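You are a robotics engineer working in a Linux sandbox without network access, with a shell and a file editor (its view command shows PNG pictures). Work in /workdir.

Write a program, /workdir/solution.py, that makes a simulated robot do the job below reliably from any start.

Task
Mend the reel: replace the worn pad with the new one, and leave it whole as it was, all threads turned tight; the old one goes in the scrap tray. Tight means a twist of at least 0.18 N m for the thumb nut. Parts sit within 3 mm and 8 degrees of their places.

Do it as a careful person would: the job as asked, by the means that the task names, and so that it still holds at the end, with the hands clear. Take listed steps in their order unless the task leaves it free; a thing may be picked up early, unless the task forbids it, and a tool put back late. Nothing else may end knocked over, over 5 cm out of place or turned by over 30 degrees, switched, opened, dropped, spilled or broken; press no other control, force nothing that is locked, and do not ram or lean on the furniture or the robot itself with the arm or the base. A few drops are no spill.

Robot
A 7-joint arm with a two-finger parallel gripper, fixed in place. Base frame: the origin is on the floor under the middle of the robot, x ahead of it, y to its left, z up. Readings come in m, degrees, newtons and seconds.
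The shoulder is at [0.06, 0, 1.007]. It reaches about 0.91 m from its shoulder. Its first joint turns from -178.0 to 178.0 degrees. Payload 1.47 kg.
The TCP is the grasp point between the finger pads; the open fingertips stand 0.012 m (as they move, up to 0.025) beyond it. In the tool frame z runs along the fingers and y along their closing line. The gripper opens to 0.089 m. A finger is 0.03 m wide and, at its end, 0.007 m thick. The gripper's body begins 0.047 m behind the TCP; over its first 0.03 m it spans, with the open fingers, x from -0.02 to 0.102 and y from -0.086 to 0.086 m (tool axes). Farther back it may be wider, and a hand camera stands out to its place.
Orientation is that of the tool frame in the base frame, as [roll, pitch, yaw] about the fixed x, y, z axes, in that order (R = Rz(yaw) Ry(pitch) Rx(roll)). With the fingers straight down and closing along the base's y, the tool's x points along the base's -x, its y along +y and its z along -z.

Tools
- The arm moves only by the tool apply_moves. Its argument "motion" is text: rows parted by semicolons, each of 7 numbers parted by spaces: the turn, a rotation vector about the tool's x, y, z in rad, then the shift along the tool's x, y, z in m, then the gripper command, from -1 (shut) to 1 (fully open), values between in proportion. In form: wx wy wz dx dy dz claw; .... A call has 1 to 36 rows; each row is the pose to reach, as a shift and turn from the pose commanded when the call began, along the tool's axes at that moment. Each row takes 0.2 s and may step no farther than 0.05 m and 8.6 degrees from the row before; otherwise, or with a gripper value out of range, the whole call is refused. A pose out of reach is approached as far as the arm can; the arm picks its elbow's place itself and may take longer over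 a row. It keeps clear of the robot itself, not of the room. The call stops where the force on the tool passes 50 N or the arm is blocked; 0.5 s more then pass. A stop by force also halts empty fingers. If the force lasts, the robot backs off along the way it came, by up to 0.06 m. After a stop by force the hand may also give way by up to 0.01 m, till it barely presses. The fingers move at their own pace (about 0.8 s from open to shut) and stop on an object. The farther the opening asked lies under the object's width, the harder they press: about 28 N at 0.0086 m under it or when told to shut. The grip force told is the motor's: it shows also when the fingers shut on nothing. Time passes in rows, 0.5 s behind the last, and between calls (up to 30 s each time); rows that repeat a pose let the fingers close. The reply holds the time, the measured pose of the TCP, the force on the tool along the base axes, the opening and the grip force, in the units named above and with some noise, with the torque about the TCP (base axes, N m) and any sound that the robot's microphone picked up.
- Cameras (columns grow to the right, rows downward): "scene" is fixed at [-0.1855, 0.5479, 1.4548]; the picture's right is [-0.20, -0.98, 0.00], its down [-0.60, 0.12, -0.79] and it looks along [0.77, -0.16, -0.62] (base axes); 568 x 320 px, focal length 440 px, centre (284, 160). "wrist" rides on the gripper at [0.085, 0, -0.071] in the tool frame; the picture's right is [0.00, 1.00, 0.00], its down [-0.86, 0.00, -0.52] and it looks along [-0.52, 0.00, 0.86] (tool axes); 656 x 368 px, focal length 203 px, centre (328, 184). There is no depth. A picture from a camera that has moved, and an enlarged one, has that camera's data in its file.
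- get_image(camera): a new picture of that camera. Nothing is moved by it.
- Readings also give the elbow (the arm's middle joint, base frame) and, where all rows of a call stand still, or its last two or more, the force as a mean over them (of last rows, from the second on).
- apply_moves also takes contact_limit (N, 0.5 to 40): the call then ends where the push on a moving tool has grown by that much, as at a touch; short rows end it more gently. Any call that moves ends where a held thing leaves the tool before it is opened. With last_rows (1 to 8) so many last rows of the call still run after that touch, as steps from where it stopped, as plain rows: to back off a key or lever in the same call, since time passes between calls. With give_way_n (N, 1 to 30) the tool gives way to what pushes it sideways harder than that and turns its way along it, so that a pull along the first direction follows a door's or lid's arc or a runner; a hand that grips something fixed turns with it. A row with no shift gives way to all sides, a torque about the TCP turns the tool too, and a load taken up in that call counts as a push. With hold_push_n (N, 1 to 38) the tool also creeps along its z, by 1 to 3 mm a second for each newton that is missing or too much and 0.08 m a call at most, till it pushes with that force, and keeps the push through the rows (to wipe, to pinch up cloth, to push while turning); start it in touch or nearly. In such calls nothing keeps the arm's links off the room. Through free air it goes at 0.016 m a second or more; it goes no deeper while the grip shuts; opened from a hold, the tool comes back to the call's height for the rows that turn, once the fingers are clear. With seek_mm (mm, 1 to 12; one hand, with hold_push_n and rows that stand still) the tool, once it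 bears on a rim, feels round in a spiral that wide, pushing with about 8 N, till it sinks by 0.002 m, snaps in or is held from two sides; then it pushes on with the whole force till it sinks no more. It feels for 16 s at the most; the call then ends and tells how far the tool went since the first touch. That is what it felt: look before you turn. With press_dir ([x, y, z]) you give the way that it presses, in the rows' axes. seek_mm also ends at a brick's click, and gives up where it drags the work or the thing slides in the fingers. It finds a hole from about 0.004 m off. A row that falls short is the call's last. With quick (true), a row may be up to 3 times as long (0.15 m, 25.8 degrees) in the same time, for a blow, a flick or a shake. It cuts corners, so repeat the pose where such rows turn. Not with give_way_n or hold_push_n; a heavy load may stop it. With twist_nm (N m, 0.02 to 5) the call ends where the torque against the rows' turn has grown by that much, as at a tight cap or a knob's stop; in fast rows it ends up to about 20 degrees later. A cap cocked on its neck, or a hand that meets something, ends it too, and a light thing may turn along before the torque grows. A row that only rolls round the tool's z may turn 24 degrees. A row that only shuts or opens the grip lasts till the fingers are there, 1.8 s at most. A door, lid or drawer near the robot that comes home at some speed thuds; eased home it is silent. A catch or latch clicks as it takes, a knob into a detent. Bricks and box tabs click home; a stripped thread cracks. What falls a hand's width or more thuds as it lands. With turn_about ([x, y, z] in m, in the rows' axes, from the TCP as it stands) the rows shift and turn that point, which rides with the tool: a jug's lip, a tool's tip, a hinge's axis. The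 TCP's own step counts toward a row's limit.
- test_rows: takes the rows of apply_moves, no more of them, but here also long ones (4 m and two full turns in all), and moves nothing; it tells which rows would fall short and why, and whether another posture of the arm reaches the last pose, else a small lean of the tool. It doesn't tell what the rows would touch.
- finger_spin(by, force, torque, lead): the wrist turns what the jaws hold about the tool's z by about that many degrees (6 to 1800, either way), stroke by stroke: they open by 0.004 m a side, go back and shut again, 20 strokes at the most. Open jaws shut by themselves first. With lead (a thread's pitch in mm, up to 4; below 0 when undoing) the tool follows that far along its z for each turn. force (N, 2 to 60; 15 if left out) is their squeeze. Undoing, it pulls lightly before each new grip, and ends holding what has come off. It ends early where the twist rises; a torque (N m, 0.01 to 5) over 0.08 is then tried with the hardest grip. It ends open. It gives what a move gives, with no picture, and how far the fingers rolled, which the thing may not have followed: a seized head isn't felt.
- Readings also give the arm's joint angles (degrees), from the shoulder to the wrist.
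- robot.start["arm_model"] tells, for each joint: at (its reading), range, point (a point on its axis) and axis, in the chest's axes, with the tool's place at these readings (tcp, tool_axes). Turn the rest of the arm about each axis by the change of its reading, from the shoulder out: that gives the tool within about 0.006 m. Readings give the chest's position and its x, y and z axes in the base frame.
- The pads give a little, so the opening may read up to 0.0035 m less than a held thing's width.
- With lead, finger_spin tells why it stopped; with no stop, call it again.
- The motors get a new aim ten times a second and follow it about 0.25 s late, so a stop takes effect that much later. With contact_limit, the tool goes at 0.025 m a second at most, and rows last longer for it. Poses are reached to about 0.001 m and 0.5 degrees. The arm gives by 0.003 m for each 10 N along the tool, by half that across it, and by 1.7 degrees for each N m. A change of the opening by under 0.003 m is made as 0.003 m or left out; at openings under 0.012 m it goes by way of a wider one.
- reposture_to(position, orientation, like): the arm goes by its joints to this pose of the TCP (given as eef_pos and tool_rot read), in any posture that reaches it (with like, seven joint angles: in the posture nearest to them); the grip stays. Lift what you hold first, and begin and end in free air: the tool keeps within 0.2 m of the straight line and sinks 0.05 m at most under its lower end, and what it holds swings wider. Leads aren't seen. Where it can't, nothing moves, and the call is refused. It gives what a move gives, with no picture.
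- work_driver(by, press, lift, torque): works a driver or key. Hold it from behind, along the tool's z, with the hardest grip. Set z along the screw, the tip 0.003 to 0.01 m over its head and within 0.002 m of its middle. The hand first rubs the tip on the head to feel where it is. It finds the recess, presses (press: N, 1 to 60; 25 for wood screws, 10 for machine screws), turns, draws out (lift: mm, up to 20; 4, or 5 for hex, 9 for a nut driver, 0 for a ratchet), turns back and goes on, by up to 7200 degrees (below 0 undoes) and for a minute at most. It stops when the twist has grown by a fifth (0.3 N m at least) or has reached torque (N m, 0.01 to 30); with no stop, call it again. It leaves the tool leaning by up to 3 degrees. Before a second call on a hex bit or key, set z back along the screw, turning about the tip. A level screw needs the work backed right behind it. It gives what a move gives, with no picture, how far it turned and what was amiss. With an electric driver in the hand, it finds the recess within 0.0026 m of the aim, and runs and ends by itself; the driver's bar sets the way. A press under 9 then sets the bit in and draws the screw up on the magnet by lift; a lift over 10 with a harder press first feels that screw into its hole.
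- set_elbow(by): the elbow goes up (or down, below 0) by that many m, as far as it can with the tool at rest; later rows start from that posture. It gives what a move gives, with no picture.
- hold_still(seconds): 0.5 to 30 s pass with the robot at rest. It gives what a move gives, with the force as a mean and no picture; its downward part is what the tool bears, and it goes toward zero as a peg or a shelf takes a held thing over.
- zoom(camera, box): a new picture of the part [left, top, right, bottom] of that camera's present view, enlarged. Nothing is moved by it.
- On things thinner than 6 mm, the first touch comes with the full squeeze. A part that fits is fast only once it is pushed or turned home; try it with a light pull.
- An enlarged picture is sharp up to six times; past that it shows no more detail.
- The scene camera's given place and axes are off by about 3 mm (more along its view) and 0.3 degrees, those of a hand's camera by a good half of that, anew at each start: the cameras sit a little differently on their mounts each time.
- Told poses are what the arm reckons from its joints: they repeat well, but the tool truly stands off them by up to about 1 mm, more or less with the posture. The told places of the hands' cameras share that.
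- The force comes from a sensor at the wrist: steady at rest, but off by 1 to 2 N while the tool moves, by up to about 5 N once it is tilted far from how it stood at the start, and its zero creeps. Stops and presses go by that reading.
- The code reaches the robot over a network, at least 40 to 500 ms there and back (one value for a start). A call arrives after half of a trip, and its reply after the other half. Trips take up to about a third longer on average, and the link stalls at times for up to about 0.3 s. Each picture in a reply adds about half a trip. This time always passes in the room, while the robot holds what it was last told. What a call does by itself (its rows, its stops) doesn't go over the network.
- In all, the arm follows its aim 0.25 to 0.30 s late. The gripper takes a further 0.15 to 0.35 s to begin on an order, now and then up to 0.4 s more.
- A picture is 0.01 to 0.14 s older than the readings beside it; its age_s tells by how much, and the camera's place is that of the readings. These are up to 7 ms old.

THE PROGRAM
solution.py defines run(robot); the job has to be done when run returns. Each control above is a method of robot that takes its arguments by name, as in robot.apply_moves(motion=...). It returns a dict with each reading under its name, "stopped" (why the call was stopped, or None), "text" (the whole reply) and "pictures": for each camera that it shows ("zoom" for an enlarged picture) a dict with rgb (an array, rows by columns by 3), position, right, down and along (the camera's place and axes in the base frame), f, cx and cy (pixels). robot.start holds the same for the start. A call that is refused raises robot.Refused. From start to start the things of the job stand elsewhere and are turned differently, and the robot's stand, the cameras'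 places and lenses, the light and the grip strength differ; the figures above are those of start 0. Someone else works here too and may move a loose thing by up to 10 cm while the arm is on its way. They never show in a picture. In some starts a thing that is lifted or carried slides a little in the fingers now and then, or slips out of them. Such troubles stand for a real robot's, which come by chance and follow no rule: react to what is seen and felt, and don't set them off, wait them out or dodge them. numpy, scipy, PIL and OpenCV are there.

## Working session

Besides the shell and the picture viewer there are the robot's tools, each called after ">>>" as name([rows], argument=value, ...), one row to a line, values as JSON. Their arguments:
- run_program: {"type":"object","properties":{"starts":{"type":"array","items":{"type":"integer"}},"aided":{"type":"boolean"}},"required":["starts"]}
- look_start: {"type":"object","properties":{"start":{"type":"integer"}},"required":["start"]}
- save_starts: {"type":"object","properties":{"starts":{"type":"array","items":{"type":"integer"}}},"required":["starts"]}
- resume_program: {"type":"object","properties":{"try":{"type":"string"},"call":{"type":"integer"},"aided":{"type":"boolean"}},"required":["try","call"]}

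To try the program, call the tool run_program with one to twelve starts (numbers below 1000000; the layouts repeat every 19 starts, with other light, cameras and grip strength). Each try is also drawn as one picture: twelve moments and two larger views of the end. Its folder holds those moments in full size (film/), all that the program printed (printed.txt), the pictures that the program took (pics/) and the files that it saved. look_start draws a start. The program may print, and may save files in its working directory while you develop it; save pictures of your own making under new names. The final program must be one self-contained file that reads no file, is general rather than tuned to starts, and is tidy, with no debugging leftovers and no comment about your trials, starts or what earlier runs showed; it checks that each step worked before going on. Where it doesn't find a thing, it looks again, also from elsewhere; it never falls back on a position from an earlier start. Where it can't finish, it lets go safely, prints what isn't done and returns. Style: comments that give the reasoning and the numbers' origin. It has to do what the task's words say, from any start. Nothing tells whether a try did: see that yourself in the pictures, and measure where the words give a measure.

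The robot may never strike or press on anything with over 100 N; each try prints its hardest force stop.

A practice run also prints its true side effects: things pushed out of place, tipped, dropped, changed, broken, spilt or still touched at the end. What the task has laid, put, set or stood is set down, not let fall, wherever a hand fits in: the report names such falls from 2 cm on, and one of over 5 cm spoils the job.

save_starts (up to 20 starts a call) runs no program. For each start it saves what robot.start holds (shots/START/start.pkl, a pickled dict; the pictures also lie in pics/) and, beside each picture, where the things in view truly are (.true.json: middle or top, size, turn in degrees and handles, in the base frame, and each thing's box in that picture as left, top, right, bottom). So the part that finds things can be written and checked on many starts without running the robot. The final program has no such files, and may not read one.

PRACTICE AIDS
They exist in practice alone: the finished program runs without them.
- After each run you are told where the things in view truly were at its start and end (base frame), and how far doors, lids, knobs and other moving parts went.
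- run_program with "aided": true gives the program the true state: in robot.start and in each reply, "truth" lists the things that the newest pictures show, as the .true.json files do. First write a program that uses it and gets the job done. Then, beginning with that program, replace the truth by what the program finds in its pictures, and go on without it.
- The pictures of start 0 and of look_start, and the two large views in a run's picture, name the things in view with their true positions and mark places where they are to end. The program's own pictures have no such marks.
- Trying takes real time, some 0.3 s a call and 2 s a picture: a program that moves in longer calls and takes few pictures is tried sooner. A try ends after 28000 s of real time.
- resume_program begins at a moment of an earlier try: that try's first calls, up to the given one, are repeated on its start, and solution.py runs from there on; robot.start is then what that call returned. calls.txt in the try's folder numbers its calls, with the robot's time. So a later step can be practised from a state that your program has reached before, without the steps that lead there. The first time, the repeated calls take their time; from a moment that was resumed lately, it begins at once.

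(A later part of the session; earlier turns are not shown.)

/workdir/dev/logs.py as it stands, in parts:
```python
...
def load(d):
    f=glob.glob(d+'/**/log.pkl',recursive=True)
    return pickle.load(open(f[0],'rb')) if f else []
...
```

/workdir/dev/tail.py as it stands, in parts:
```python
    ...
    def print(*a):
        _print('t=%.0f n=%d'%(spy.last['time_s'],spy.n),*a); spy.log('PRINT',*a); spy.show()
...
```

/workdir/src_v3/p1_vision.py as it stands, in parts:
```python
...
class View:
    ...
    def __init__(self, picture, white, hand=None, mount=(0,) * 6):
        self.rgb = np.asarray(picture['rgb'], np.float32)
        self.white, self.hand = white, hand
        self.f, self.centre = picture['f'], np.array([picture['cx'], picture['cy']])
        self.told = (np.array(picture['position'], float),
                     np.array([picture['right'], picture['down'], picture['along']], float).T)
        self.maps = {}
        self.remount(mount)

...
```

View /workdir/runs/026_start213/film.png

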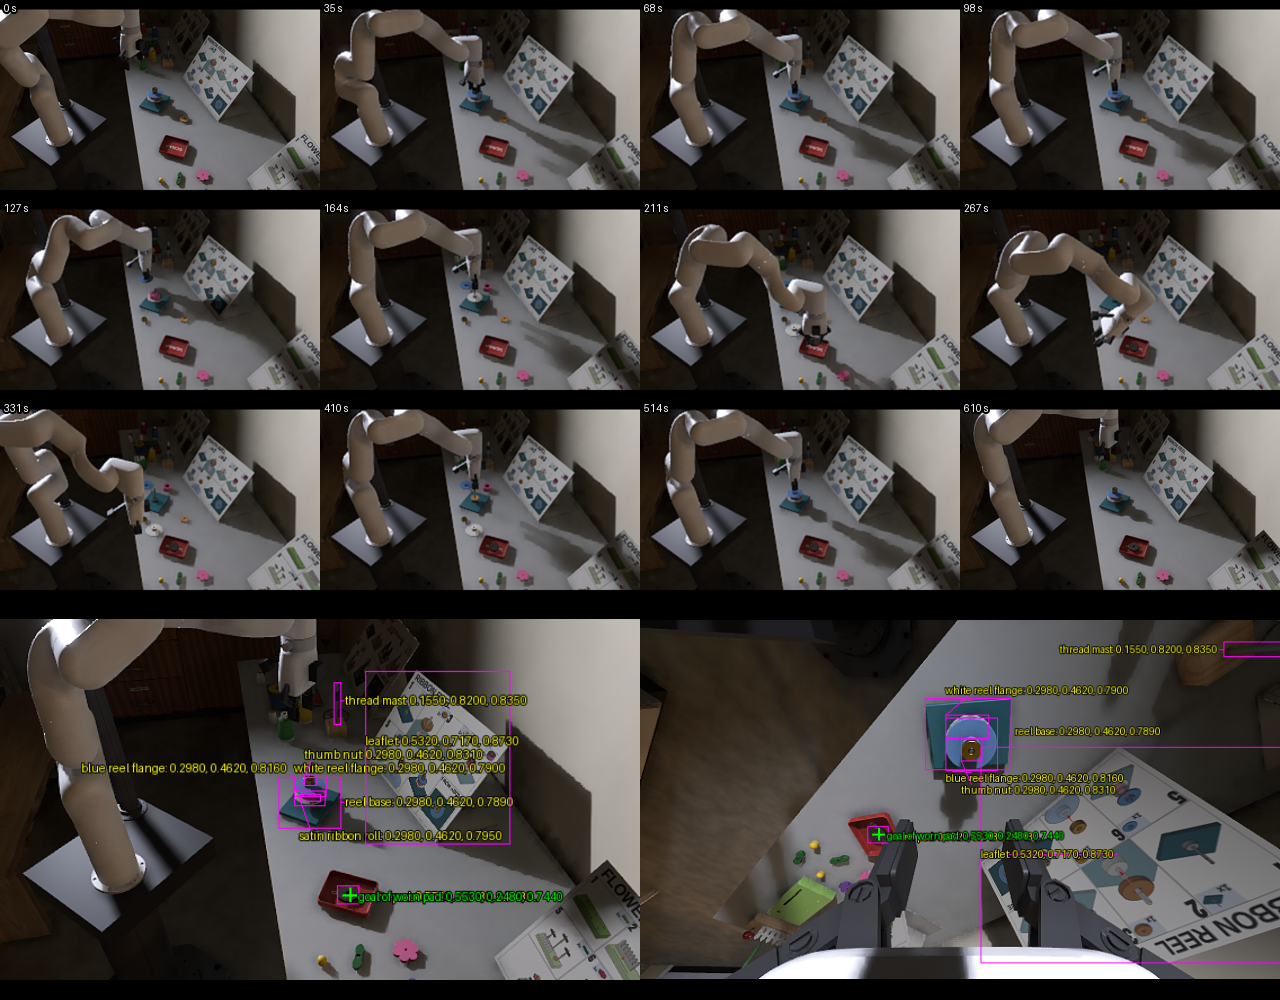

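```bash
cd /workdir && cat runs/026_start213/printed.txt; ls runs/026_start213 runs/026_start213/pics | head -150; cut -c1-170 runs/026_start213/calls.txt | sed -n 120,240p
```

```text
Trying again: the fingers did not get hold of the new pad.
Trying again: the fingers did not get hold of the new pad.
Trying again: the fingers did not get hold of the new pad.
Trying again: the fingers did not get hold of the new pad.
Done: the reel is whole with the new pad, the nut is tight and the worn pad is in the tray.
runs/026_start213:
calls.txt
film
film.png
pics
printed.txt
solution.py

runs/026_start213/pics:
000_scene.json
000_scene.png
000_wrist.json
000_wrist.png
004_wrist.json
004_wrist.png
007_wrist.json
007_wrist.png
009_wrist.json
009_wrist.png
011_wrist.json
011_wrist.png
014_zoom.json
014_zoom.png
016_zoom.json
016_zoom.png
018_zoom.json
018_zoom.png
021_zoom.json
021_zoom.png
023_zoom.json
023_zoom.png
030_zoom.json
030_zoom.png
034_zoom.json
034_zoom.png
039_zoom.json
039_zoom.png
043_zoom.json
043_zoom.png
047_zoom.json
047_zoom.png
053_zoom.json
053_zoom.png
058_zoom.json
058_zoom.png
061_zoom.json
061_zoom.png
064_zoom.json
064_zoom.png
068_zoom.json
068_zoom.png
070_zoom.json
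070_zoom.png
076_zoom.json
076_zoom.png
079_zoom.json
079_zoom.png
082_zoom.json
082_zoom.png
086_zoom.json
086_zoom.png
088_zoom.json
088_zoom.png
094_zoom.json
094_zoom.png
097_zoom.json
097_zoom.png
100_zoom.json
100_zoom.png
103_zoom.json
103_zoom.png
106_zoom.json
106_zoom.png
112_zoom.json
112_zoom.png
114_zoom.json
114_zoom.png
117_zoom.json
117_zoom.png
121_zoom.json
121_zoom.png
123_zoom.json
123_zoom.png
129_zoom.json
129_zoom.png
132_zoom.json
132_zoom.png
133_zoom.json
133_zoom.png
136_zoom.json
136_zoom.png
139_zoom.json
139_zoom.png
145_zoom.json
145_zoom.png
148_zoom.json
148_zoom.png
163_zoom.json
163_zoom.png
167_zoom.json
167_zoom.png
182_zoom.json
182_zoom.png
185_zoom.json
185_zoom.png
200_zoom.json
200_zoom.png
203_zoom.json
203_zoom.png
216_zoom.json
216_zoom.png
218_wrist.json
218_wrist.png
223_zoom.json
223_zoom.png
225_wrist.json
225_wrist.png
228_zoom.json
228_zoom.png
232_zoom.json
232_zoom.png
236_zoom.json
236_zoom.png
238_zoom.json
238_zoom.png
239_zoom.json
239_zoom.png
247_zoom.json
247_zoom.png
249_zoom.json
249_zoom.png
252_zoom.json
252_zoom.png
256_zoom.json
256_zoom.png
258_zoom.json
258_zoom.png
259_zoom.json
259_zoom.png
262_zoom.json
262_zoom.png
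270_zoom.json
270_zoom.png
272_zoom.json
272_zoom.png
275_zoom.json
275_zoom.png
279_zoom.json
279_zoom.png
282_zoom.json
120 231.2 s zoom
121 232.9 s apply_moves
122 234.1 s apply_moves
123 234.3 s zoom
124 235.7 s apply_moves
125 238.6 s apply_moves
126 240.4 s apply_moves
127 242.4 s apply_moves
128 243.8 s apply_moves
129 245.0 s apply_moves
130 246.6 s apply_moves
131 252.6 s reposture_to
132 254.3 s apply_moves
133 258.7 s apply_moves
134 263.2 s apply_moves
135 265.4 s apply_moves
136 265.6 s zoom
137 266.8 s apply_moves
138 268.5 s apply_moves
139 268.8 s zoom
140 270.1 s apply_moves
141 273.1 s apply_moves
142 275.3 s apply_moves
143 276.9 s apply_moves
144 278.2 s apply_moves
145 279.4 s apply_moves
146 281.0 s apply_moves
147 287.4 s reposture_to
148 289.0 s apply_moves
149 293.4 s apply_moves
150 297.6 s apply_moves
151 299.9 s apply_moves
152 300.2 s zoom
153 301.3 s apply_moves
154 302.5 s apply_moves
155 302.7 s zoom
156 303.8 s apply_moves
157 306.9 s apply_moves
158 308.6 s apply_moves
159 310.2 s apply_moves
160 311.6 s apply_moves
161 312.7 s apply_moves
162 314.3 s apply_moves
163 320.4 s reposture_to
164 322.1 s apply_moves
165 326.6 s apply_moves
166 331.0 s apply_moves
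167 333.2 s apply_moves
168 333.4 s zoom
169 334.8 s apply_moves
170 336.5 s apply_moves
171 336.8 s zoom
172 337.9 s apply_moves
173 340.9 s apply_moves
174 342.9 s apply_moves
175 344.4 s apply_moves
176 345.8 s apply_moves
177 346.9 s apply_moves
178 348.5 s apply_moves
179 355.0 s reposture_to
180 356.6 s apply_moves
181 360.6 s apply_moves
182 362.2 s apply_moves
183 362.4 s zoom
184 363.6 s apply_moves
185 363.9 s get_image
186 369.1 s apply_moves
187 372.3 s apply_moves
188 374.5 s apply_moves
189 374.7 s zoom
190 378.1 s apply_moves
191 378.3 s get_image
192 382.6 s apply_moves
193 386.0 s apply_moves
194 386.2 s zoom
195 387.8 s apply_moves
196 389.2 s apply_moves
197 389.5 s zoom
198 391.4 s apply_moves
199 393.5 s apply_moves
200 395.1 s apply_moves
201 395.3 s zoom
202 399.0 s apply_moves
203 399.3 s zoom
204 399.6 s zoom
205 400.7 s apply_moves
206 405.3 s apply_moves
207 406.7 s apply_moves
208 408.1 s apply_moves
209 409.4 s apply_moves
210 410.4 s apply_moves
211 410.7 s zoom
212 414.2 s apply_moves
213 414.5 s zoom
214 416.0 s apply_moves
215 417.9 s apply_moves
216 418.1 s zoom
217 420.5 s apply_moves
218 422.0 s apply_moves
219 423.6 s apply_moves
220 423.9 s zoom
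221 427.6 s apply_moves
222 427.8 s zoom
223 428.1 s zoom
224 429.3 s apply_moves
225 431.7 s apply_moves
226 431.9 s zoom
227 437.8 s apply_moves
228 438.8 s apply_moves
229 442.0 s apply_moves
230 443.4 s apply_moves
231 444.7 s apply_moves
232 445.7 s apply_moves
233 445.9 s zoom
234 448.7 s apply_moves
235 448.9 s zoom
236 450.3 s apply_moves
237 451.7 s apply_moves
238 451.9 s zoom
239 454.6 s apply_moves
240 456.8 s apply_moves
```

```bash
cd /workdir && python - <<'E'
import cv2, json, numpy as np
d='runs/026_start213/pics/'
names=['004_wrist','007_wrist','009_wrist','011_wrist','014_zoom','016_zoom','018_zoom','021_zoom','139_zoom','145_zoom','148_zoom','163_zoom','167_zoom','216_zoom','218_wrist','223_zoom']
ims=[]
for n in names:
    im=cv2.imread(d+n+'.png'); j=json.load(open(d+n+'.json'))
    print(n, im.shape, {k:(np.round(v,3).tolist() if isinstance(v,list) else v) for k,v in j.items() if k in('position','along','f')})
    h,w=im.shape[:2]; s=min(400/w,260/h); im=cv2.resize(im,(int(w*s),int(h*s)),interpolation=cv2.INTER_AREA)
    c=np.zeros((260,400,3),np.uint8); c[:im.shape[0],:im.shape[1]]=im
    cv2.putText(c,n,(3,15),0,0.5,(0,255,255),1); ims.append(c)
cv2.imwrite('m1.png',np.vstack([np.hstack(ims[i:i+4]) for i in range(0,16,4)]))
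E
ls src; wc -l src/*
```

```text
004_wrist (368, 656, 3) {'position': [0.164, 0.284, 1.13], 'along': [0.409, 0.321, -0.854], 'f': 203.1}
007_wrist (368, 656, 3) {'position': [0.21, 0.269, 1.131], 'along': [0.452, 0.25, -0.856], 'f': 203.1}
009_wrist (368, 656, 3) {'position': [0.122, 0.302, 1.131], 'along': [0.359, 0.374, -0.855], 'f': 203.1}
011_wrist (368, 656, 3) {'position': [0.164, 0.283, 1.131], 'along': [0.409, 0.318, -0.855], 'f': 203.1}
014_zoom (368, 656, 3) {'position': [0.231, 0.405, 0.97], 'along': [0.397, 0.334, -0.855], 'f': 617.7}
016_zoom (368, 656, 3) {'position': [0.259, 0.537, 0.971], 'along': [0.221, -0.469, -0.855], 'f': 612.6}
018_zoom (368, 656, 3) {'position': [0.379, 0.475, 0.97], 'along': [-0.51, -0.091, -0.855], 'f': 617.7}
021_zoom (368, 656, 3) {'position': [0.288, 0.375, 0.971], 'along': [0.044, 0.517, -0.855], 'f': 614.0}
139_zoom (368, 656, 3) {'position': [0.5, 0.318, 0.955], 'along': [0.309, -0.425, -0.851], 'f': 711.8}
145_zoom (368, 656, 3) {'position': [0.496, 0.049, 0.994], 'along': [-0.168, -0.172, -0.971], 'f': 1083.2}
148_zoom (368, 656, 3) {'position': [0.483, 0.076, 0.935], 'along': [-0.171, -0.167, -0.971], 'f': 724.1}
163_zoom (368, 656, 3) {'position': [0.466, 0.095, 0.995], 'along': [-0.161, -0.18, -0.97], 'f': 1065.8}
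167_zoom (368, 656, 3) {'position': [0.455, 0.107, 0.937], 'along': [-0.17, -0.17, -0.971], 'f': 718.6}
216_zoom (368, 656, 3) {'position': [0.526, 0.187, 0.904], 'along': [-0.787, -0.376, -0.489], 'f': 511.9}
218_wrist (368, 656, 3) {'position': [0.526, 0.187, 0.934], 'along': [-0.789, -0.373, -0.489], 'f': 203.1}
223_zoom (368, 656, 3) {'position': [0.385, 0.161, 0.995], 'along': [-0.056, 0.235, -0.97], 'f': 1083.2}
p0_head.py
p1_vision.py
p2_table.py
p3_arm.py
p4_bench.py
p5_job.py
  183 src/p0_head.py
  249 src/p1_vision.py
   91 src/p2_table.py
  189 src/p3_arm.py
  231 src/p4_bench.py
  489 src/p5_job.py
 1432 total
```

View /workdir/m1.png

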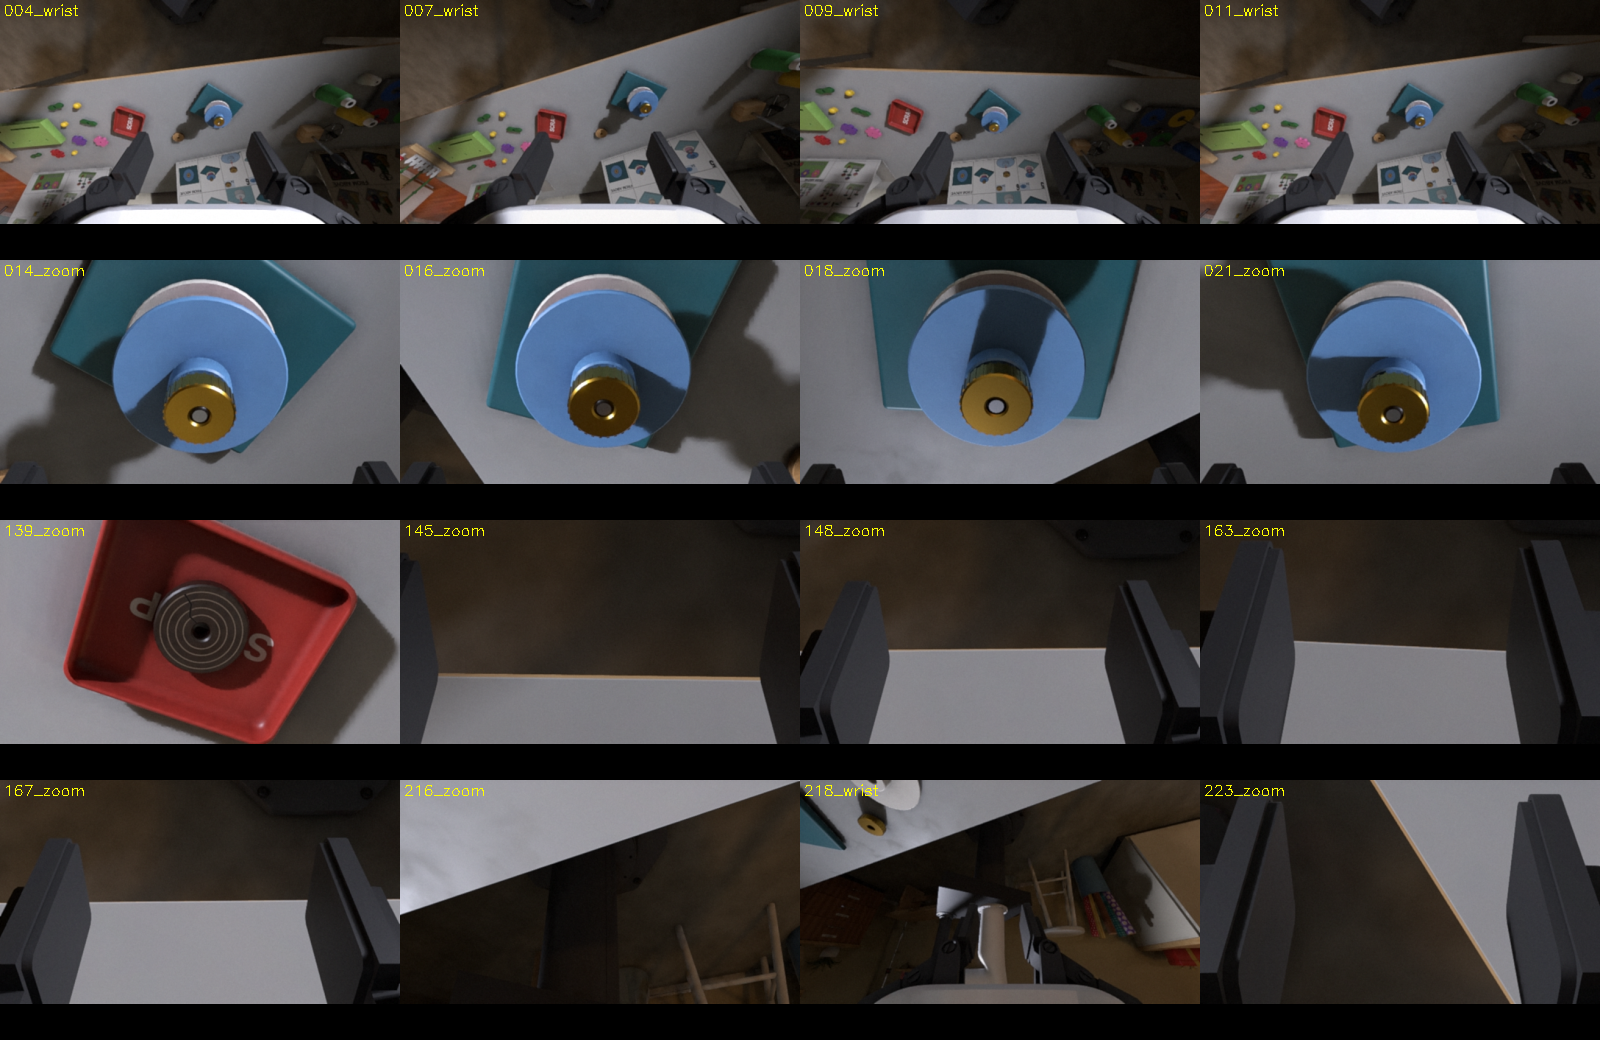

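```bash
cd /workdir && sed -n 140,620p solution.py
```

```text
    angles = np.linspace(0, 2 * np.pi, count, endpoint=False)
    return np.c_[np.cos(angles), np.sin(angles), np.zeros(count)]


def grid(middle, span, step):
    """A square array of places on a level; rows run along y, columns along x."""
    steps = np.arange(-round(span / step), round(span / step) + 1) * step
    return np.stack(np.broadcast_arrays(middle[0] + steps, middle[1] + steps[:, None], middle[2]), -1)


def sag(shape, axes):
    """How far the lowest point of a tilted thing lies under the middle of its underside."""
    return shape.radius * np.hypot(*axes[:2, 2]) + shape.height * max(0.0, -axes[2, 2])


def upturned(shape, pose):
    """The pose that fills the same room with the other face on top."""
    return pose[0] @ FLIP, pose[1] + pose[0][:, 2] * shape.height


def resting(shape, pose, height):
    """How a thing comes to lie when it is let go on a level: on a face or on edge, whichever is nearer."""
    axis = pose[0][:, 2]
    axes = turn_by(np.pi / 2 * round(tilt_of(pose[0]) / 90) * unit(direction(axis) + 90))
    return axes, at(pose[1] + (axis - axes[:, 2]) * shape.height / 2, height + sag(shape, axes))


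def covers(shape, pose, points, margin):
    """Which points lie over or under a thing, or within margin of it."""
    axes, origin = pose
    if len(shape.half) == 1:
        return apart(points, origin + axes[:, 2] * shape.band[1] / 2) < shape.radius + margin
    return (abs((points - origin) @ axes[:, :2]) < np.add(shape.half, margin)).all(-1)


def tilts(angles, count, sweep=360):
    """Attitudes that are tilted by these angles toward count directions."""
    return [turn_by(np.radians(angle) * unit(sweep * i / count)) for angle in angles for i in range(count)]


YAWS = [turn_by(UP * np.radians(yaw)) for yaw in range(0, 180, 6)]
ASKEW = tilts((1,), 1)[0]     # a guess that is not quite level has its height and tilt fitted too


# ---------------------------------------------------------------------------------- pictures

def white_of(picture):
    """The colour cast of a camera: most bright, pale pixels are the grey table or paper."""
    pixels = np.asarray(picture['rgb'], np.float32).reshape(-1, 3)
    high, low = pixels.max(1), pixels.min(1)
    pale = (high - low < 0.3 * high) & (high >= np.percentile(high, 60)) & (high < 250)
    return np.median(pixels[pale], 0) if pale.sum() > 200 else np.full(3, 200, np.float32)


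def sample(image, pixels, outside=None):
    """The image's values at a (rows, columns, 2) array of pixel places."""
    pixels = (pixels - 0.5).astype(np.float32)
    mode = cv2.BORDER_REPLICATE if outside is None else cv2.BORDER_CONSTANT
    return cv2.remap(image, pixels[..., 0], pixels[..., 1], cv2.INTER_LINEAR,
                     borderMode=mode, borderValue=(outside or 0,) * 3)


def contrast(change, colour):
    """A change of colour relative to the colour.  Hue counts threefold, mere shade once."""
    size = np.linalg.norm(colour + 6, axis=-1, keepdims=True)
    change = change / size
    shade = (change * (colour + 6) / size).sum(-1)
    return np.sqrt(shade ** 2 + 9 * np.maximum((change ** 2).sum(-1) - shade ** 2, 0))


class View:
    """A picture with its camera.  hand is (TCP, tool axes, gap) if the camera rides on the hand."""

    def __init__(self, picture, white, hand=None, mount=(0,) * 6):
        self.rgb = np.asarray(picture['rgb'], np.float32)
        self.white, self.hand = white, hand
        self.f, self.centre = picture['f'], np.array([picture['cx'], picture['cy']])
        self.told = (np.array(picture['position'], float),
                     np.array([picture['right'], picture['down'], picture['along']], float).T)
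        self.maps = {}
        self.remount(mount)

    def remount(self, mount):
        """Correct the camera's told pose by a shift and a turn (rad) in tool axes."""
        self.eye, self.axes = self.told
        if self.hand:
            tool = self.hand[1]
            self.eye, self.axes = self.eye + tool @ mount[:3], turn_by(tool @ mount[3:6]) @ self.axes

    def depth(self, points):
        return np.maximum((points - self.eye) @ self.axes[:, 2], 1e-3)

    def pixel(self, points):
        return self.centre + self.f * ((points - self.eye) @ self.axes[:, :2]) / self.depth(points)[..., None]

    def shows(self, points):
        """Which points lie in the picture and not behind the fingers or the palm."""
        pixels = self.pixel(points)
        shown = ((pixels > 4) & (pixels < np.array(self.rgb.shape[1::-1]) - 4)).all(-1)
        if self.hand:
            tcp, tool, gap = self.hand
            points, eye = (points - tcp) @ tool, (self.eye - tcp) @ tool
            for x in (-0.012, 0, 0.012):      # where the line of sight passes the fingers' edges and middle
                share = np.clip((x - points[..., 0]) / (eye[0] - points[..., 0] + 1e-9), 0, 1)
                hit = points + share[..., None] * (eye - points)
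                back = fingertip(gap) + 0.0015 - hit[..., 2]
                out = abs(hit[..., 1]) - gap / 2 + 0.0012
                finger = (back > 0) & (out > 0) & (out < 0.011 + np.maximum(0, back - 0.012))
                shown &= ~((abs(hit[..., 0]) < 0.0135) & (finger | (hit[..., 2] < -0.045)))
        return shown

    def blurred(self, sigma):
        sigma = round(sigma, 1)
        if sigma not in self.maps:
            self.maps[sigma] = cv2.GaussianBlur(self.rgb, (0, 0), sigma)
        return self.maps[sigma]

    def likeness(self, shape):
        """For each pixel, from 0 to 1, how well it has the thing's colour."""
        if shape not in self.maps:
            balanced = (self.blurred(0.8) / self.white).astype(np.float32)
            hue, saturation, value = cv2.split(cv2.cvtColor(balanced, cv2.COLOR_RGB2HSV))
            middle, tolerance, least, most = shape.colour
            margins = [1 + (tolerance - abs(wrap(hue - middle))) / 8,
                       (saturation - least) / 0.08, (most - saturation) / 0.08]
            if shape in (WHITE, WORN):        # these two are told from the rest by their brightness
                margins.append((value - 0.35 if shape is WHITE else 0.65 - value) / 0.1)
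            self.maps[shape] = np.clip(np.min(margins, 0), 0, 1).astype(np.float32)
        return self.maps[shape]


# ---------------------------------------------------------------------------------- outlines

def silhouette(shape, eye):
    """Points and outward normals where lines of sight graze the band, in the thing's own axes."""
    (low, high), bevel = shape.band, shape.bevel
    if len(shape.half) == 1:
        out = circle(int(np.clip(shape.radius / 0.0003, 20, 72)))
        rim = shape.radius * out
    else:                                     # four straight sides, without the rounded corners
        half = at(shape.half, 0)
        out = np.repeat(circle(4).round(), 20, 0)
        along = np.cross(UP, out) * np.tile(np.linspace(-1, 1, 20), 4)[:, None]
        rim = out * half + along * (half - 0.012)
    sight = eye - rim - UP * (low + high) / 2
    normals = abs(sight[:, 2:]) * out - np.sign(sight[:, 2:]) * (sight * out).sum(1)[:, None] * UP
    normals /= np.linalg.norm(normals, axis=1, keepdims=True) + 1e-12
    points = rim + bevel * (normals - out) + UP * np.where(normals[:, 2:] > 0, high - bevel, low + bevel)
    if len(shape.half) == 1 and np.hypot(*eye[:2]) > 1.2 * shape.radius:
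        heights = np.arange(low + 0.002, high - 0.001, 0.002)[:, None]      # the two sides of its wall
        aside = np.degrees(np.arccos(shape.radius / np.hypot(*eye[:2])))
        for side in (unit(direction(eye) + aside), unit(direction(eye) - aside)):
            points = np.r_[points, shape.radius * side + heights * UP]
            normals = np.r_[normals, side + 0 * heights]
    return points, normals


def hidden(points, eye, radius, low, high):
    """Which points an upright cylinder about the origin hides from the eye."""
    if not radius:
        return np.zeros(len(points), bool)
    sight = eye - points
    rise = np.where(abs(sight[:, 2:]) < 1e-9, 1e-9, sight[:, 2:])
    first, last = np.clip(np.sort(([low, high] - points[:, 2:]) / rise, 1), 0, 1).T
    nearest = -(points * sight)[:, :2].sum(1) / ((sight[:, :2] ** 2).sum(1) + 1e-12)
    nearest = points + np.clip(nearest, first, last)[:, None] * sight
    return (last > first) & (np.hypot(*nearest[:, :2].T) < radius + 0.001)


def outline(view, shape, scene, bore=True):
    """The edge points (own axes) that no thing of the scene hides, and their normals in the picture."""
    axes, origin = scene[shape]
    eye = (view.eye - origin) @ axes
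    points, normals = silhouette(shape, eye)
    clear = ~hidden(points, eye, shape.hub, shape.band[1], shape.height)
    if bore and shape.bore and eye[2] > 0.04:
        out = circle(24)
        edge = shape.bore[0] * out + shape.bore[1] * UP
        across = np.cross(np.cross(UP, out), eye - edge)
        points, normals, clear = np.r_[points, edge], np.r_[normals, across], np.r_[clear, [True] * 24]
    for other, (other_axes, other_origin) in scene.items():
        if other is not shape:
            there = (points @ axes.T + origin - other_origin) @ other_axes
            from_there = (view.eye - other_origin) @ other_axes
            if len(other.half) == 1:
                clear &= ~hidden(there, from_there, other.radius, *other.band)
            clear &= ~hidden(there, from_there, other.hub, other.band[1], other.height + 0.0005)
    normals = normals[clear] @ axes.T @ view.axes[:, :2]
    return points[clear], normals / (np.linalg.norm(normals, axis=1, keepdims=True) + 1e-12)


def find_edges(view, points, normals, reach):
    """The clearest edge within reach across each outline point: its pixel, its weight, its noise."""
    scale = view.f / np.median(view.depth(points))
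    sigma, width = max(0.8, 0.00022 * scale), max(reach * scale, 1.5)
    steps = np.linspace(-width, width, 2 * int(np.ceil(2 * width / sigma)) + 3)
    pixels, image = view.pixel(points), view.blurred(sigma)
    line = pixels[:, None] + steps[:, None] * normals[:, None]
    outer, inner = sample(image, line + sigma * normals[:, None]), sample(image, line - sigma * normals[:, None])
    edge = contrast(outer - inner, (outer + inner).mean(1, keepdims=True) / 2)
    left, mid, right = edge[:, :-2], edge[:, 1:-1], edge[:, 2:]
    peak = (mid >= left) & (mid >= right)
    best = np.arange(len(points)), (np.sqrt(mid) * peak * (1 - 0.5 * (steps[1:-1] / width) ** 2)).argmax(1)
    left, mid, right = left[best], mid[best], right[best]
    between = np.clip(0.5 * (right - left) / (2 * mid - left - right + 1e-9), -1, 1)     # top of the parabola
    offset = steps[1:-1][best[1]] + between * (steps[1] - steps[0])
    weight = np.clip(mid / 0.12, 0, 1) * peak[best] * (mid > 0.02)
    return pixels + offset[:, None] * normals, weight, max(0.00018, 0.3 / scale)


def fit(views, scene_of, spread, reach, mounted=False):
    """Move a scene till its outlines lie on the edges in the views.

    scene_of(x) builds the scene from numbers that are expected within spread of zero.  With
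    mounted, the first six of them correct the camera.  Returns x and, for each thing, the
    share of its outline that was met by an edge.
    """
    spread = np.asarray(spread, float)
    x = np.zeros(len(spread))

    def place(x):
        for view in views if mounted else ():
            view.remount(x)
        return scene_of(x)

    def misses(x):
        scene, result = place(x), []
        for view, shape, points, normals, pixels, _, noise in found:
            points = points @ scene[shape][0].T + scene[shape][1]
            miss = ((view.pixel(points) - pixels) * normals).sum(1) * view.depth(points) / view.f
            result.append(miss / max(noise, reach / 4))
        return result

    for reach in np.geomspace(reach, 0.0007, int(2.5 + 2.5 * np.log(reach / 0.0007))):
        scene, found = place(x), []
        for view, shape in itertools.product(views, scene):
            points, normals = outline(view, shape, scene)
            there = points @ scene[shape][0].T + scene[shape][1]
            shown = view.shows(there)
            if shown.sum() > 5:
                found.append((view, shape, points[shown], normals[shown],
                              *find_edges(view, there[shown], normals[shown], reach)))
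        if not found:
            return x, dict.fromkeys(scene, 0.0)
        # Neighbouring points err alike, so ten of them count as one measurement against the spread.
        weight = 0.1 * np.concatenate([entry[5] for entry in found])
        for _ in range(3):                    # Gauss-Newton, with stray edges weighted down
            miss = np.concatenate(misses(x))
            slope = np.array([np.concatenate(misses(x + 1e-3 * d)) - miss for d in np.diag(spread)]) / 1e-3
            weighted = slope * weight / (1 + miss ** 2)
            x = x - spread * np.linalg.solve(weighted @ slope.T + np.eye(len(x)), weighted @ miss + x / spread)
    met = {shape: [] for shape in scene}
    for entry, miss in zip(found, misses(x)):
        met[entry[1]].extend((abs(miss) < 3) & (entry[5] > 0.25))
    return x, {shape: sum(hits) / max(len(hits), 30) for shape, hits in met.items()}


def search(view, shape, middle, span, turns=(LEVEL,), count=4):
    """The likeliest poses of a thing that rests at middle's height within span of it, best first.

    Each place is scored by the share of the outline that has the thing's colour just inside
    and a clear edge.  The outline changes slowly with the place, so a tile shares one.
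    """
    likeness, image, found = view.likeness(shape), view.blurred(0.8), []
    for tile in grid(middle, span, 0.06).reshape(-1, 3):
        near = grid(tile + UP * shape.band[1], 0.03 + shape.radius / 2, 0.005)
        if (apart(tile, SHOULDER) > REACH + 0.1
                or (sample(likeness, view.pixel(near), 0) * view.shows(near)).sum() < 6):
            continue
        inset = max(0.002, 1.6 * view.depth(tile) / view.f)
        shifts = grid((0, 0, 0), 0.03, inset * 1.25).reshape(-1, 3)
        inset *= view.f / view.depth(tile)
        for axes in turns:
            origin = tile + UP * sag(shape, axes)
            points, normals = outline(view, shape, {shape: (axes, origin)}, bore=False)
            points, normals = points[::3] @ axes.T + origin + shifts[:, None], normals[::3] * inset
            pixels, shown = view.pixel(points), view.shows(points)
            inside, outside = sample(image, pixels - normals), sample(image, pixels + normals)
            edge = np.clip(contrast(outside - inside, (outside + inside) / 2) / 0.15, 0, 1)
            proof = edge * sample(likeness, pixels - normals) * shown
            if shape is WHITE:                # it has the table's colour, but is brighter
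                proof *= inside.sum(-1) > outside.sum(-1)
            elif shape is not WORN:           # a clear colour has to end at the outline
                proof *= 1 - 0.7 * sample(likeness, pixels + normals)
            score = proof.sum(1) / np.maximum(shown.sum(1), 0.7 * shown.shape[1])
            found.append((score.max(), (axes, origin + shifts[score.argmax()])))
    best = []
    for score, pose in sorted(found, key=lambda entry: -entry[0]):
        if score > 0.3 and all(apart(pose[1], other[1]) > 0.02 for _, other in best):
            best.append((score, pose))
    return best[:count]


# ---------------------------------------------------------------------------------- the table

class Table:
    """A map of the table round the reel: where it is bare, and where something tall may stand."""
    CELL, SPAN = 0.003, 0.54

    def __init__(self, reel):
        self.places = grid(at(reel, TABLE), self.SPAN, self.CELL)
        self.beside_reel = abs(apart(self.places, reel) - 0.15) < 0.05
        self.bare = np.zeros(self.places.shape[:2], bool)       # in any picture so far
        self.harmless = apart(self.places, reel) < 0.125        # the things of the job, and the floor
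        self.colour = None

    def add(self, view):
        """Bare table is the smooth, evenly coloured stretch that reaches up to the reel."""
        image = np.log(view.blurred(1.0) + 8)     # in logarithms a shadow changes all channels alike
        slope = np.hypot(cv2.Sobel(image, -1, 1, 0), cv2.Sobel(image, -1, 0, 1)).max(-1) / 8
        pixels = view.pixel(self.places)
        smooth = view.shows(self.places) & (sample(slope, pixels) < 0.03)
        colour = sample(image, pixels)
        if self.colour is None:
            if (smooth & self.beside_reel).sum() < 100:
                return
            self.colour = np.median(colour[smooth & self.beside_reel], 0)
        change = colour - self.colour
        shade = change.mean(-1)
        plain = smooth & (np.linalg.norm(change - shade[..., None], axis=-1) < 0.16) & (shade > -0.9)
        count, labels = cv2.connectedComponents(cv2.erode(plain.astype(np.uint8), None), connectivity=4)
        votes = np.bincount(labels[self.beside_reel | self.bare], minlength=count)
        if count > 1 and votes[1:].max() > 0:
            self.bare |= labels == votes[1:].argmax() + 1
        # Between the robot and the nearest bare place in each direction there is only floor.
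        offset = self.places - SHOULDER
        ray = np.degrees(np.arctan2(offset[..., 1], offset[..., 0])).astype(int)
        radius, nearest = apart(self.places, SHOULDER), np.full(361, np.inf)
        np.minimum.at(nearest, ray[self.bare], radius[self.bare])
        self.harmless |= (radius < nearest[ray]) & (nearest[ray] < 0.6)

    def note(self, shape, pose):
        self.harmless |= covers(shape, pose, self.places, 0.03)

    def block(self, place, radius):
        self.bare &= apart(self.places, place) > radius

    def lookup(self, layer, points):
        cells = np.round((points - self.places[0, 0])[..., :2] / self.CELL).astype(int)
        column, row = np.moveaxis(np.clip(cells, 0, len(layer) - 1), -1, 0)
        return layer[row, column]

    def cluttered(self, points):
        return ~self.lookup(self.bare | self.harmless, points)

    def surrounds(self, shape, place):
        """True things lie on the table; the parts drawn on the leaflet have paper round them."""
        return self.cluttered(place + circle(24) * (shape.radius + 0.025)).mean() < 0.6

    def room(self, layer):
        """For every third cell, the distance to the nearest cell outside the layer."""
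        distance = cv2.distanceTransform(np.pad(layer, 1).astype(np.uint8), cv2.DIST_L2, 5)
        return self.CELL * distance[1:-1:3, 1:-1:3].ravel()

    def spots(self, parts, scene):
        """A place to park each part: near the reel, with room for the fingers and the hand."""
        bare = self.bare.copy()
        for shape, pose in scene.items():
            bare &= ~covers(shape, pose, self.places, 0.022 if shape in (NEW, NUT, ROLL) else 0.004)
        places, room = self.places[::3, ::3].reshape(-1, 3), self.room(bare)
        from_reel, radius = apart(places, scene[BASE][1]), apart(places, SHOULDER)
        # The palm reaches 0.1 to the side, and the arm is best not stretched.
        cost = (from_reel + 4 * np.maximum(0, 0.1 - self.room(self.bare | self.harmless))
                + 2 * np.maximum(0, radius - 0.61) + 2 * np.maximum(0, 0.07 - self.room(self.bare)))
        allowed = (from_reel > 0.14) & (radius > 0.28) & (radius < 0.665)
        need = {part: max(part.radius, part.opening / 2 + 0.010) for part in parts}
        plans = []
        for order in itertools.permutations(parts):
            plan = {}
            for part in order:
                free = allowed & (room > need[part] + 0.006)
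                for other, index in plan.items():
                    distance = max(need[part] + other.radius, need[other] + part.radius) + 0.018
                    free &= apart(places, places[index]) > distance
                if free.any():
                    plan[part] = np.where(free, cost, np.inf).argmin()
            if len(plan) == len(parts):
                plans.append(plan)
        if not plans:
            raise Trouble('there is no bare place for the ' + ' and the '.join(part.name for part in parts))
        best = min(plans, key=lambda plan: cost[list(plan.values())].sum())
        return {part: places[index] for part, index in best.items()}


# ---------------------------------------------------------------------------------- the arm

def hand_axes(heading, lean=0.0):
    """Fingers down, the camera's side toward heading; a lean above zero raises that side."""
    return Rotation.from_euler('yxz', [lean, 180, heading], degrees=True).as_matrix()


def overreach(tcp, axes):
    return np.linalg.norm(tcp - HAND * axes[:, 2] - SHOULDER) - REACH


def within_reach(tcp, axes=FLIP):
    """The place, drawn toward the robot as far as the wrist needs it."""
    wrist = tcp - HAND * axes[:, 2]
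    radius = np.sqrt(REACH ** 2 - (wrist[2] - SHOULDER[2]) ** 2)
    return tcp - unit(bearing(wrist)) * max(0.0, apart(wrist, SHOULDER) - radius)


class Arm:
    """Moves in the base frame, and takes pictures with the wrist camera."""

    def __init__(self, robot):
        self.robot, self.reply = robot, robot.start
        self.aim, self.aim_axes = self.tcp, self.axes       # the commanded pose, which rows start from
        self.opening = self.gap
        self.part = None                                    # what the fingers hold
        self.cramped = False                                # the posture is likely to hinder the hand
        self.white = white_of(robot.start['pictures']['wrist'])
        self.mount = np.zeros(6)
        self.lens = self.view(robot.start['pictures']['wrist'])

    @property
    def tcp(self):
        return np.array(self.reply['eef_pos'], float)

    @property
    def axes(self):
        return Rotation.from_euler('xyz', self.reply['tool_rot'], degrees=True).as_matrix()

    @property
    def gap(self):
        return self.reply['finger_gap']

    @property
    def heading(self):
        """Counted on from the bearing, so that turning between two headings avoids the joint's stop."""
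        return bearing(self.aim) + wrap(direction(self.aim_axes[:, 1]) + 90 - bearing(self.aim))

    @property
    def lean(self):
        return float(np.degrees(np.arctan2(self.aim_axes[2, 0], -self.aim_axes[2, 2])))

    def call(self, control, **arguments):
        try:
            return getattr(self.robot, control)(**arguments)
        except self.robot.Refused as refusal:
            raise Trouble('the robot refused a call (%s)' % refusal) from refusal

    def view(self, picture):
        return View(picture, self.white, (self.tcp, self.axes, self.gap), self.mount)

    def look(self, points=None):
        """A new picture; enlarged round the given points, if any."""
        if points is None:
            return self.view(self.call('get_image', camera='wrist')['pictures']['wrist'])
        tcp, axes, _ = self.lens.hand
        pixels = self.lens.pixel((points - self.tcp) @ self.axes @ axes.T + tcp)
        size = np.array(self.lens.rgb.shape[1::-1])
        low, high = np.clip(pixels.min(0), 0, size), np.clip(pixels.max(0), 0, size)
        half = size / 2 * np.clip(((high - low) / size).max(), 1 / 6, 1)
        middle = np.clip((low + high) / 2, half, size - half)
        box = [int(round(v)) for v in (*(middle - half), *(middle + half))]
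        return self.view(self.call('zoom', camera='wrist', box=box)['pictures']['zoom'])

    def send(self, rows, gap=None, **options):
        """Run rows of (turn, shift) in tool axes.  Returns whether they ran to their end."""
        if gap is not None:
            self.opening = gap
        claw = np.clip(2 * self.opening / MAX_GAP - 1, -1, 1)
        motion = '; '.join(' '.join('%.5f' % value for value in (*row, claw)) for row in rows)
        goal, axes = self.aim + self.aim_axes @ rows[-1][3:], self.aim_axes @ turn_by(rows[-1][:3])
        self.reply = self.call('apply_moves', motion=motion, **options)
        stop, short = self.reply['stopped'] or '', 'out of reach' in self.reply['text']
        if "row's line" in stop and not np.any(rows[-1][:3]):       # a touch leaves the aim on its line
            way = (goal - self.aim) / np.linalg.norm(goal - self.aim)
            self.aim = self.aim + way * ((self.tcp - self.aim) @ way)
        elif stop or short:
            self.aim, self.aim_axes = self.tcp, self.axes
        elif 'hold_push_n' in options:
            self.aim, self.aim_axes = self.tcp if 'seek_mm' in options else at(goal, self.tcp[2]), axes
        elif np.linalg.norm(self.reply['contact_force']) > 2.5:     # a load holds the arm off its aim
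            self.aim, self.aim_axes = goal, axes
        else:                                 # let the readings keep this reckoning from drifting
            self.aim = goal + 0.3 * (self.tcp - goal)
            self.aim_axes = axes @ turn_by(0.3 * Rotation.from_matrix(axes.T @ self.axes).as_rotvec())
        if self.part and (self.gap < 0.7 * self.part.width or 'left the tool' in stop):
            part, self.part = self.part, None
```

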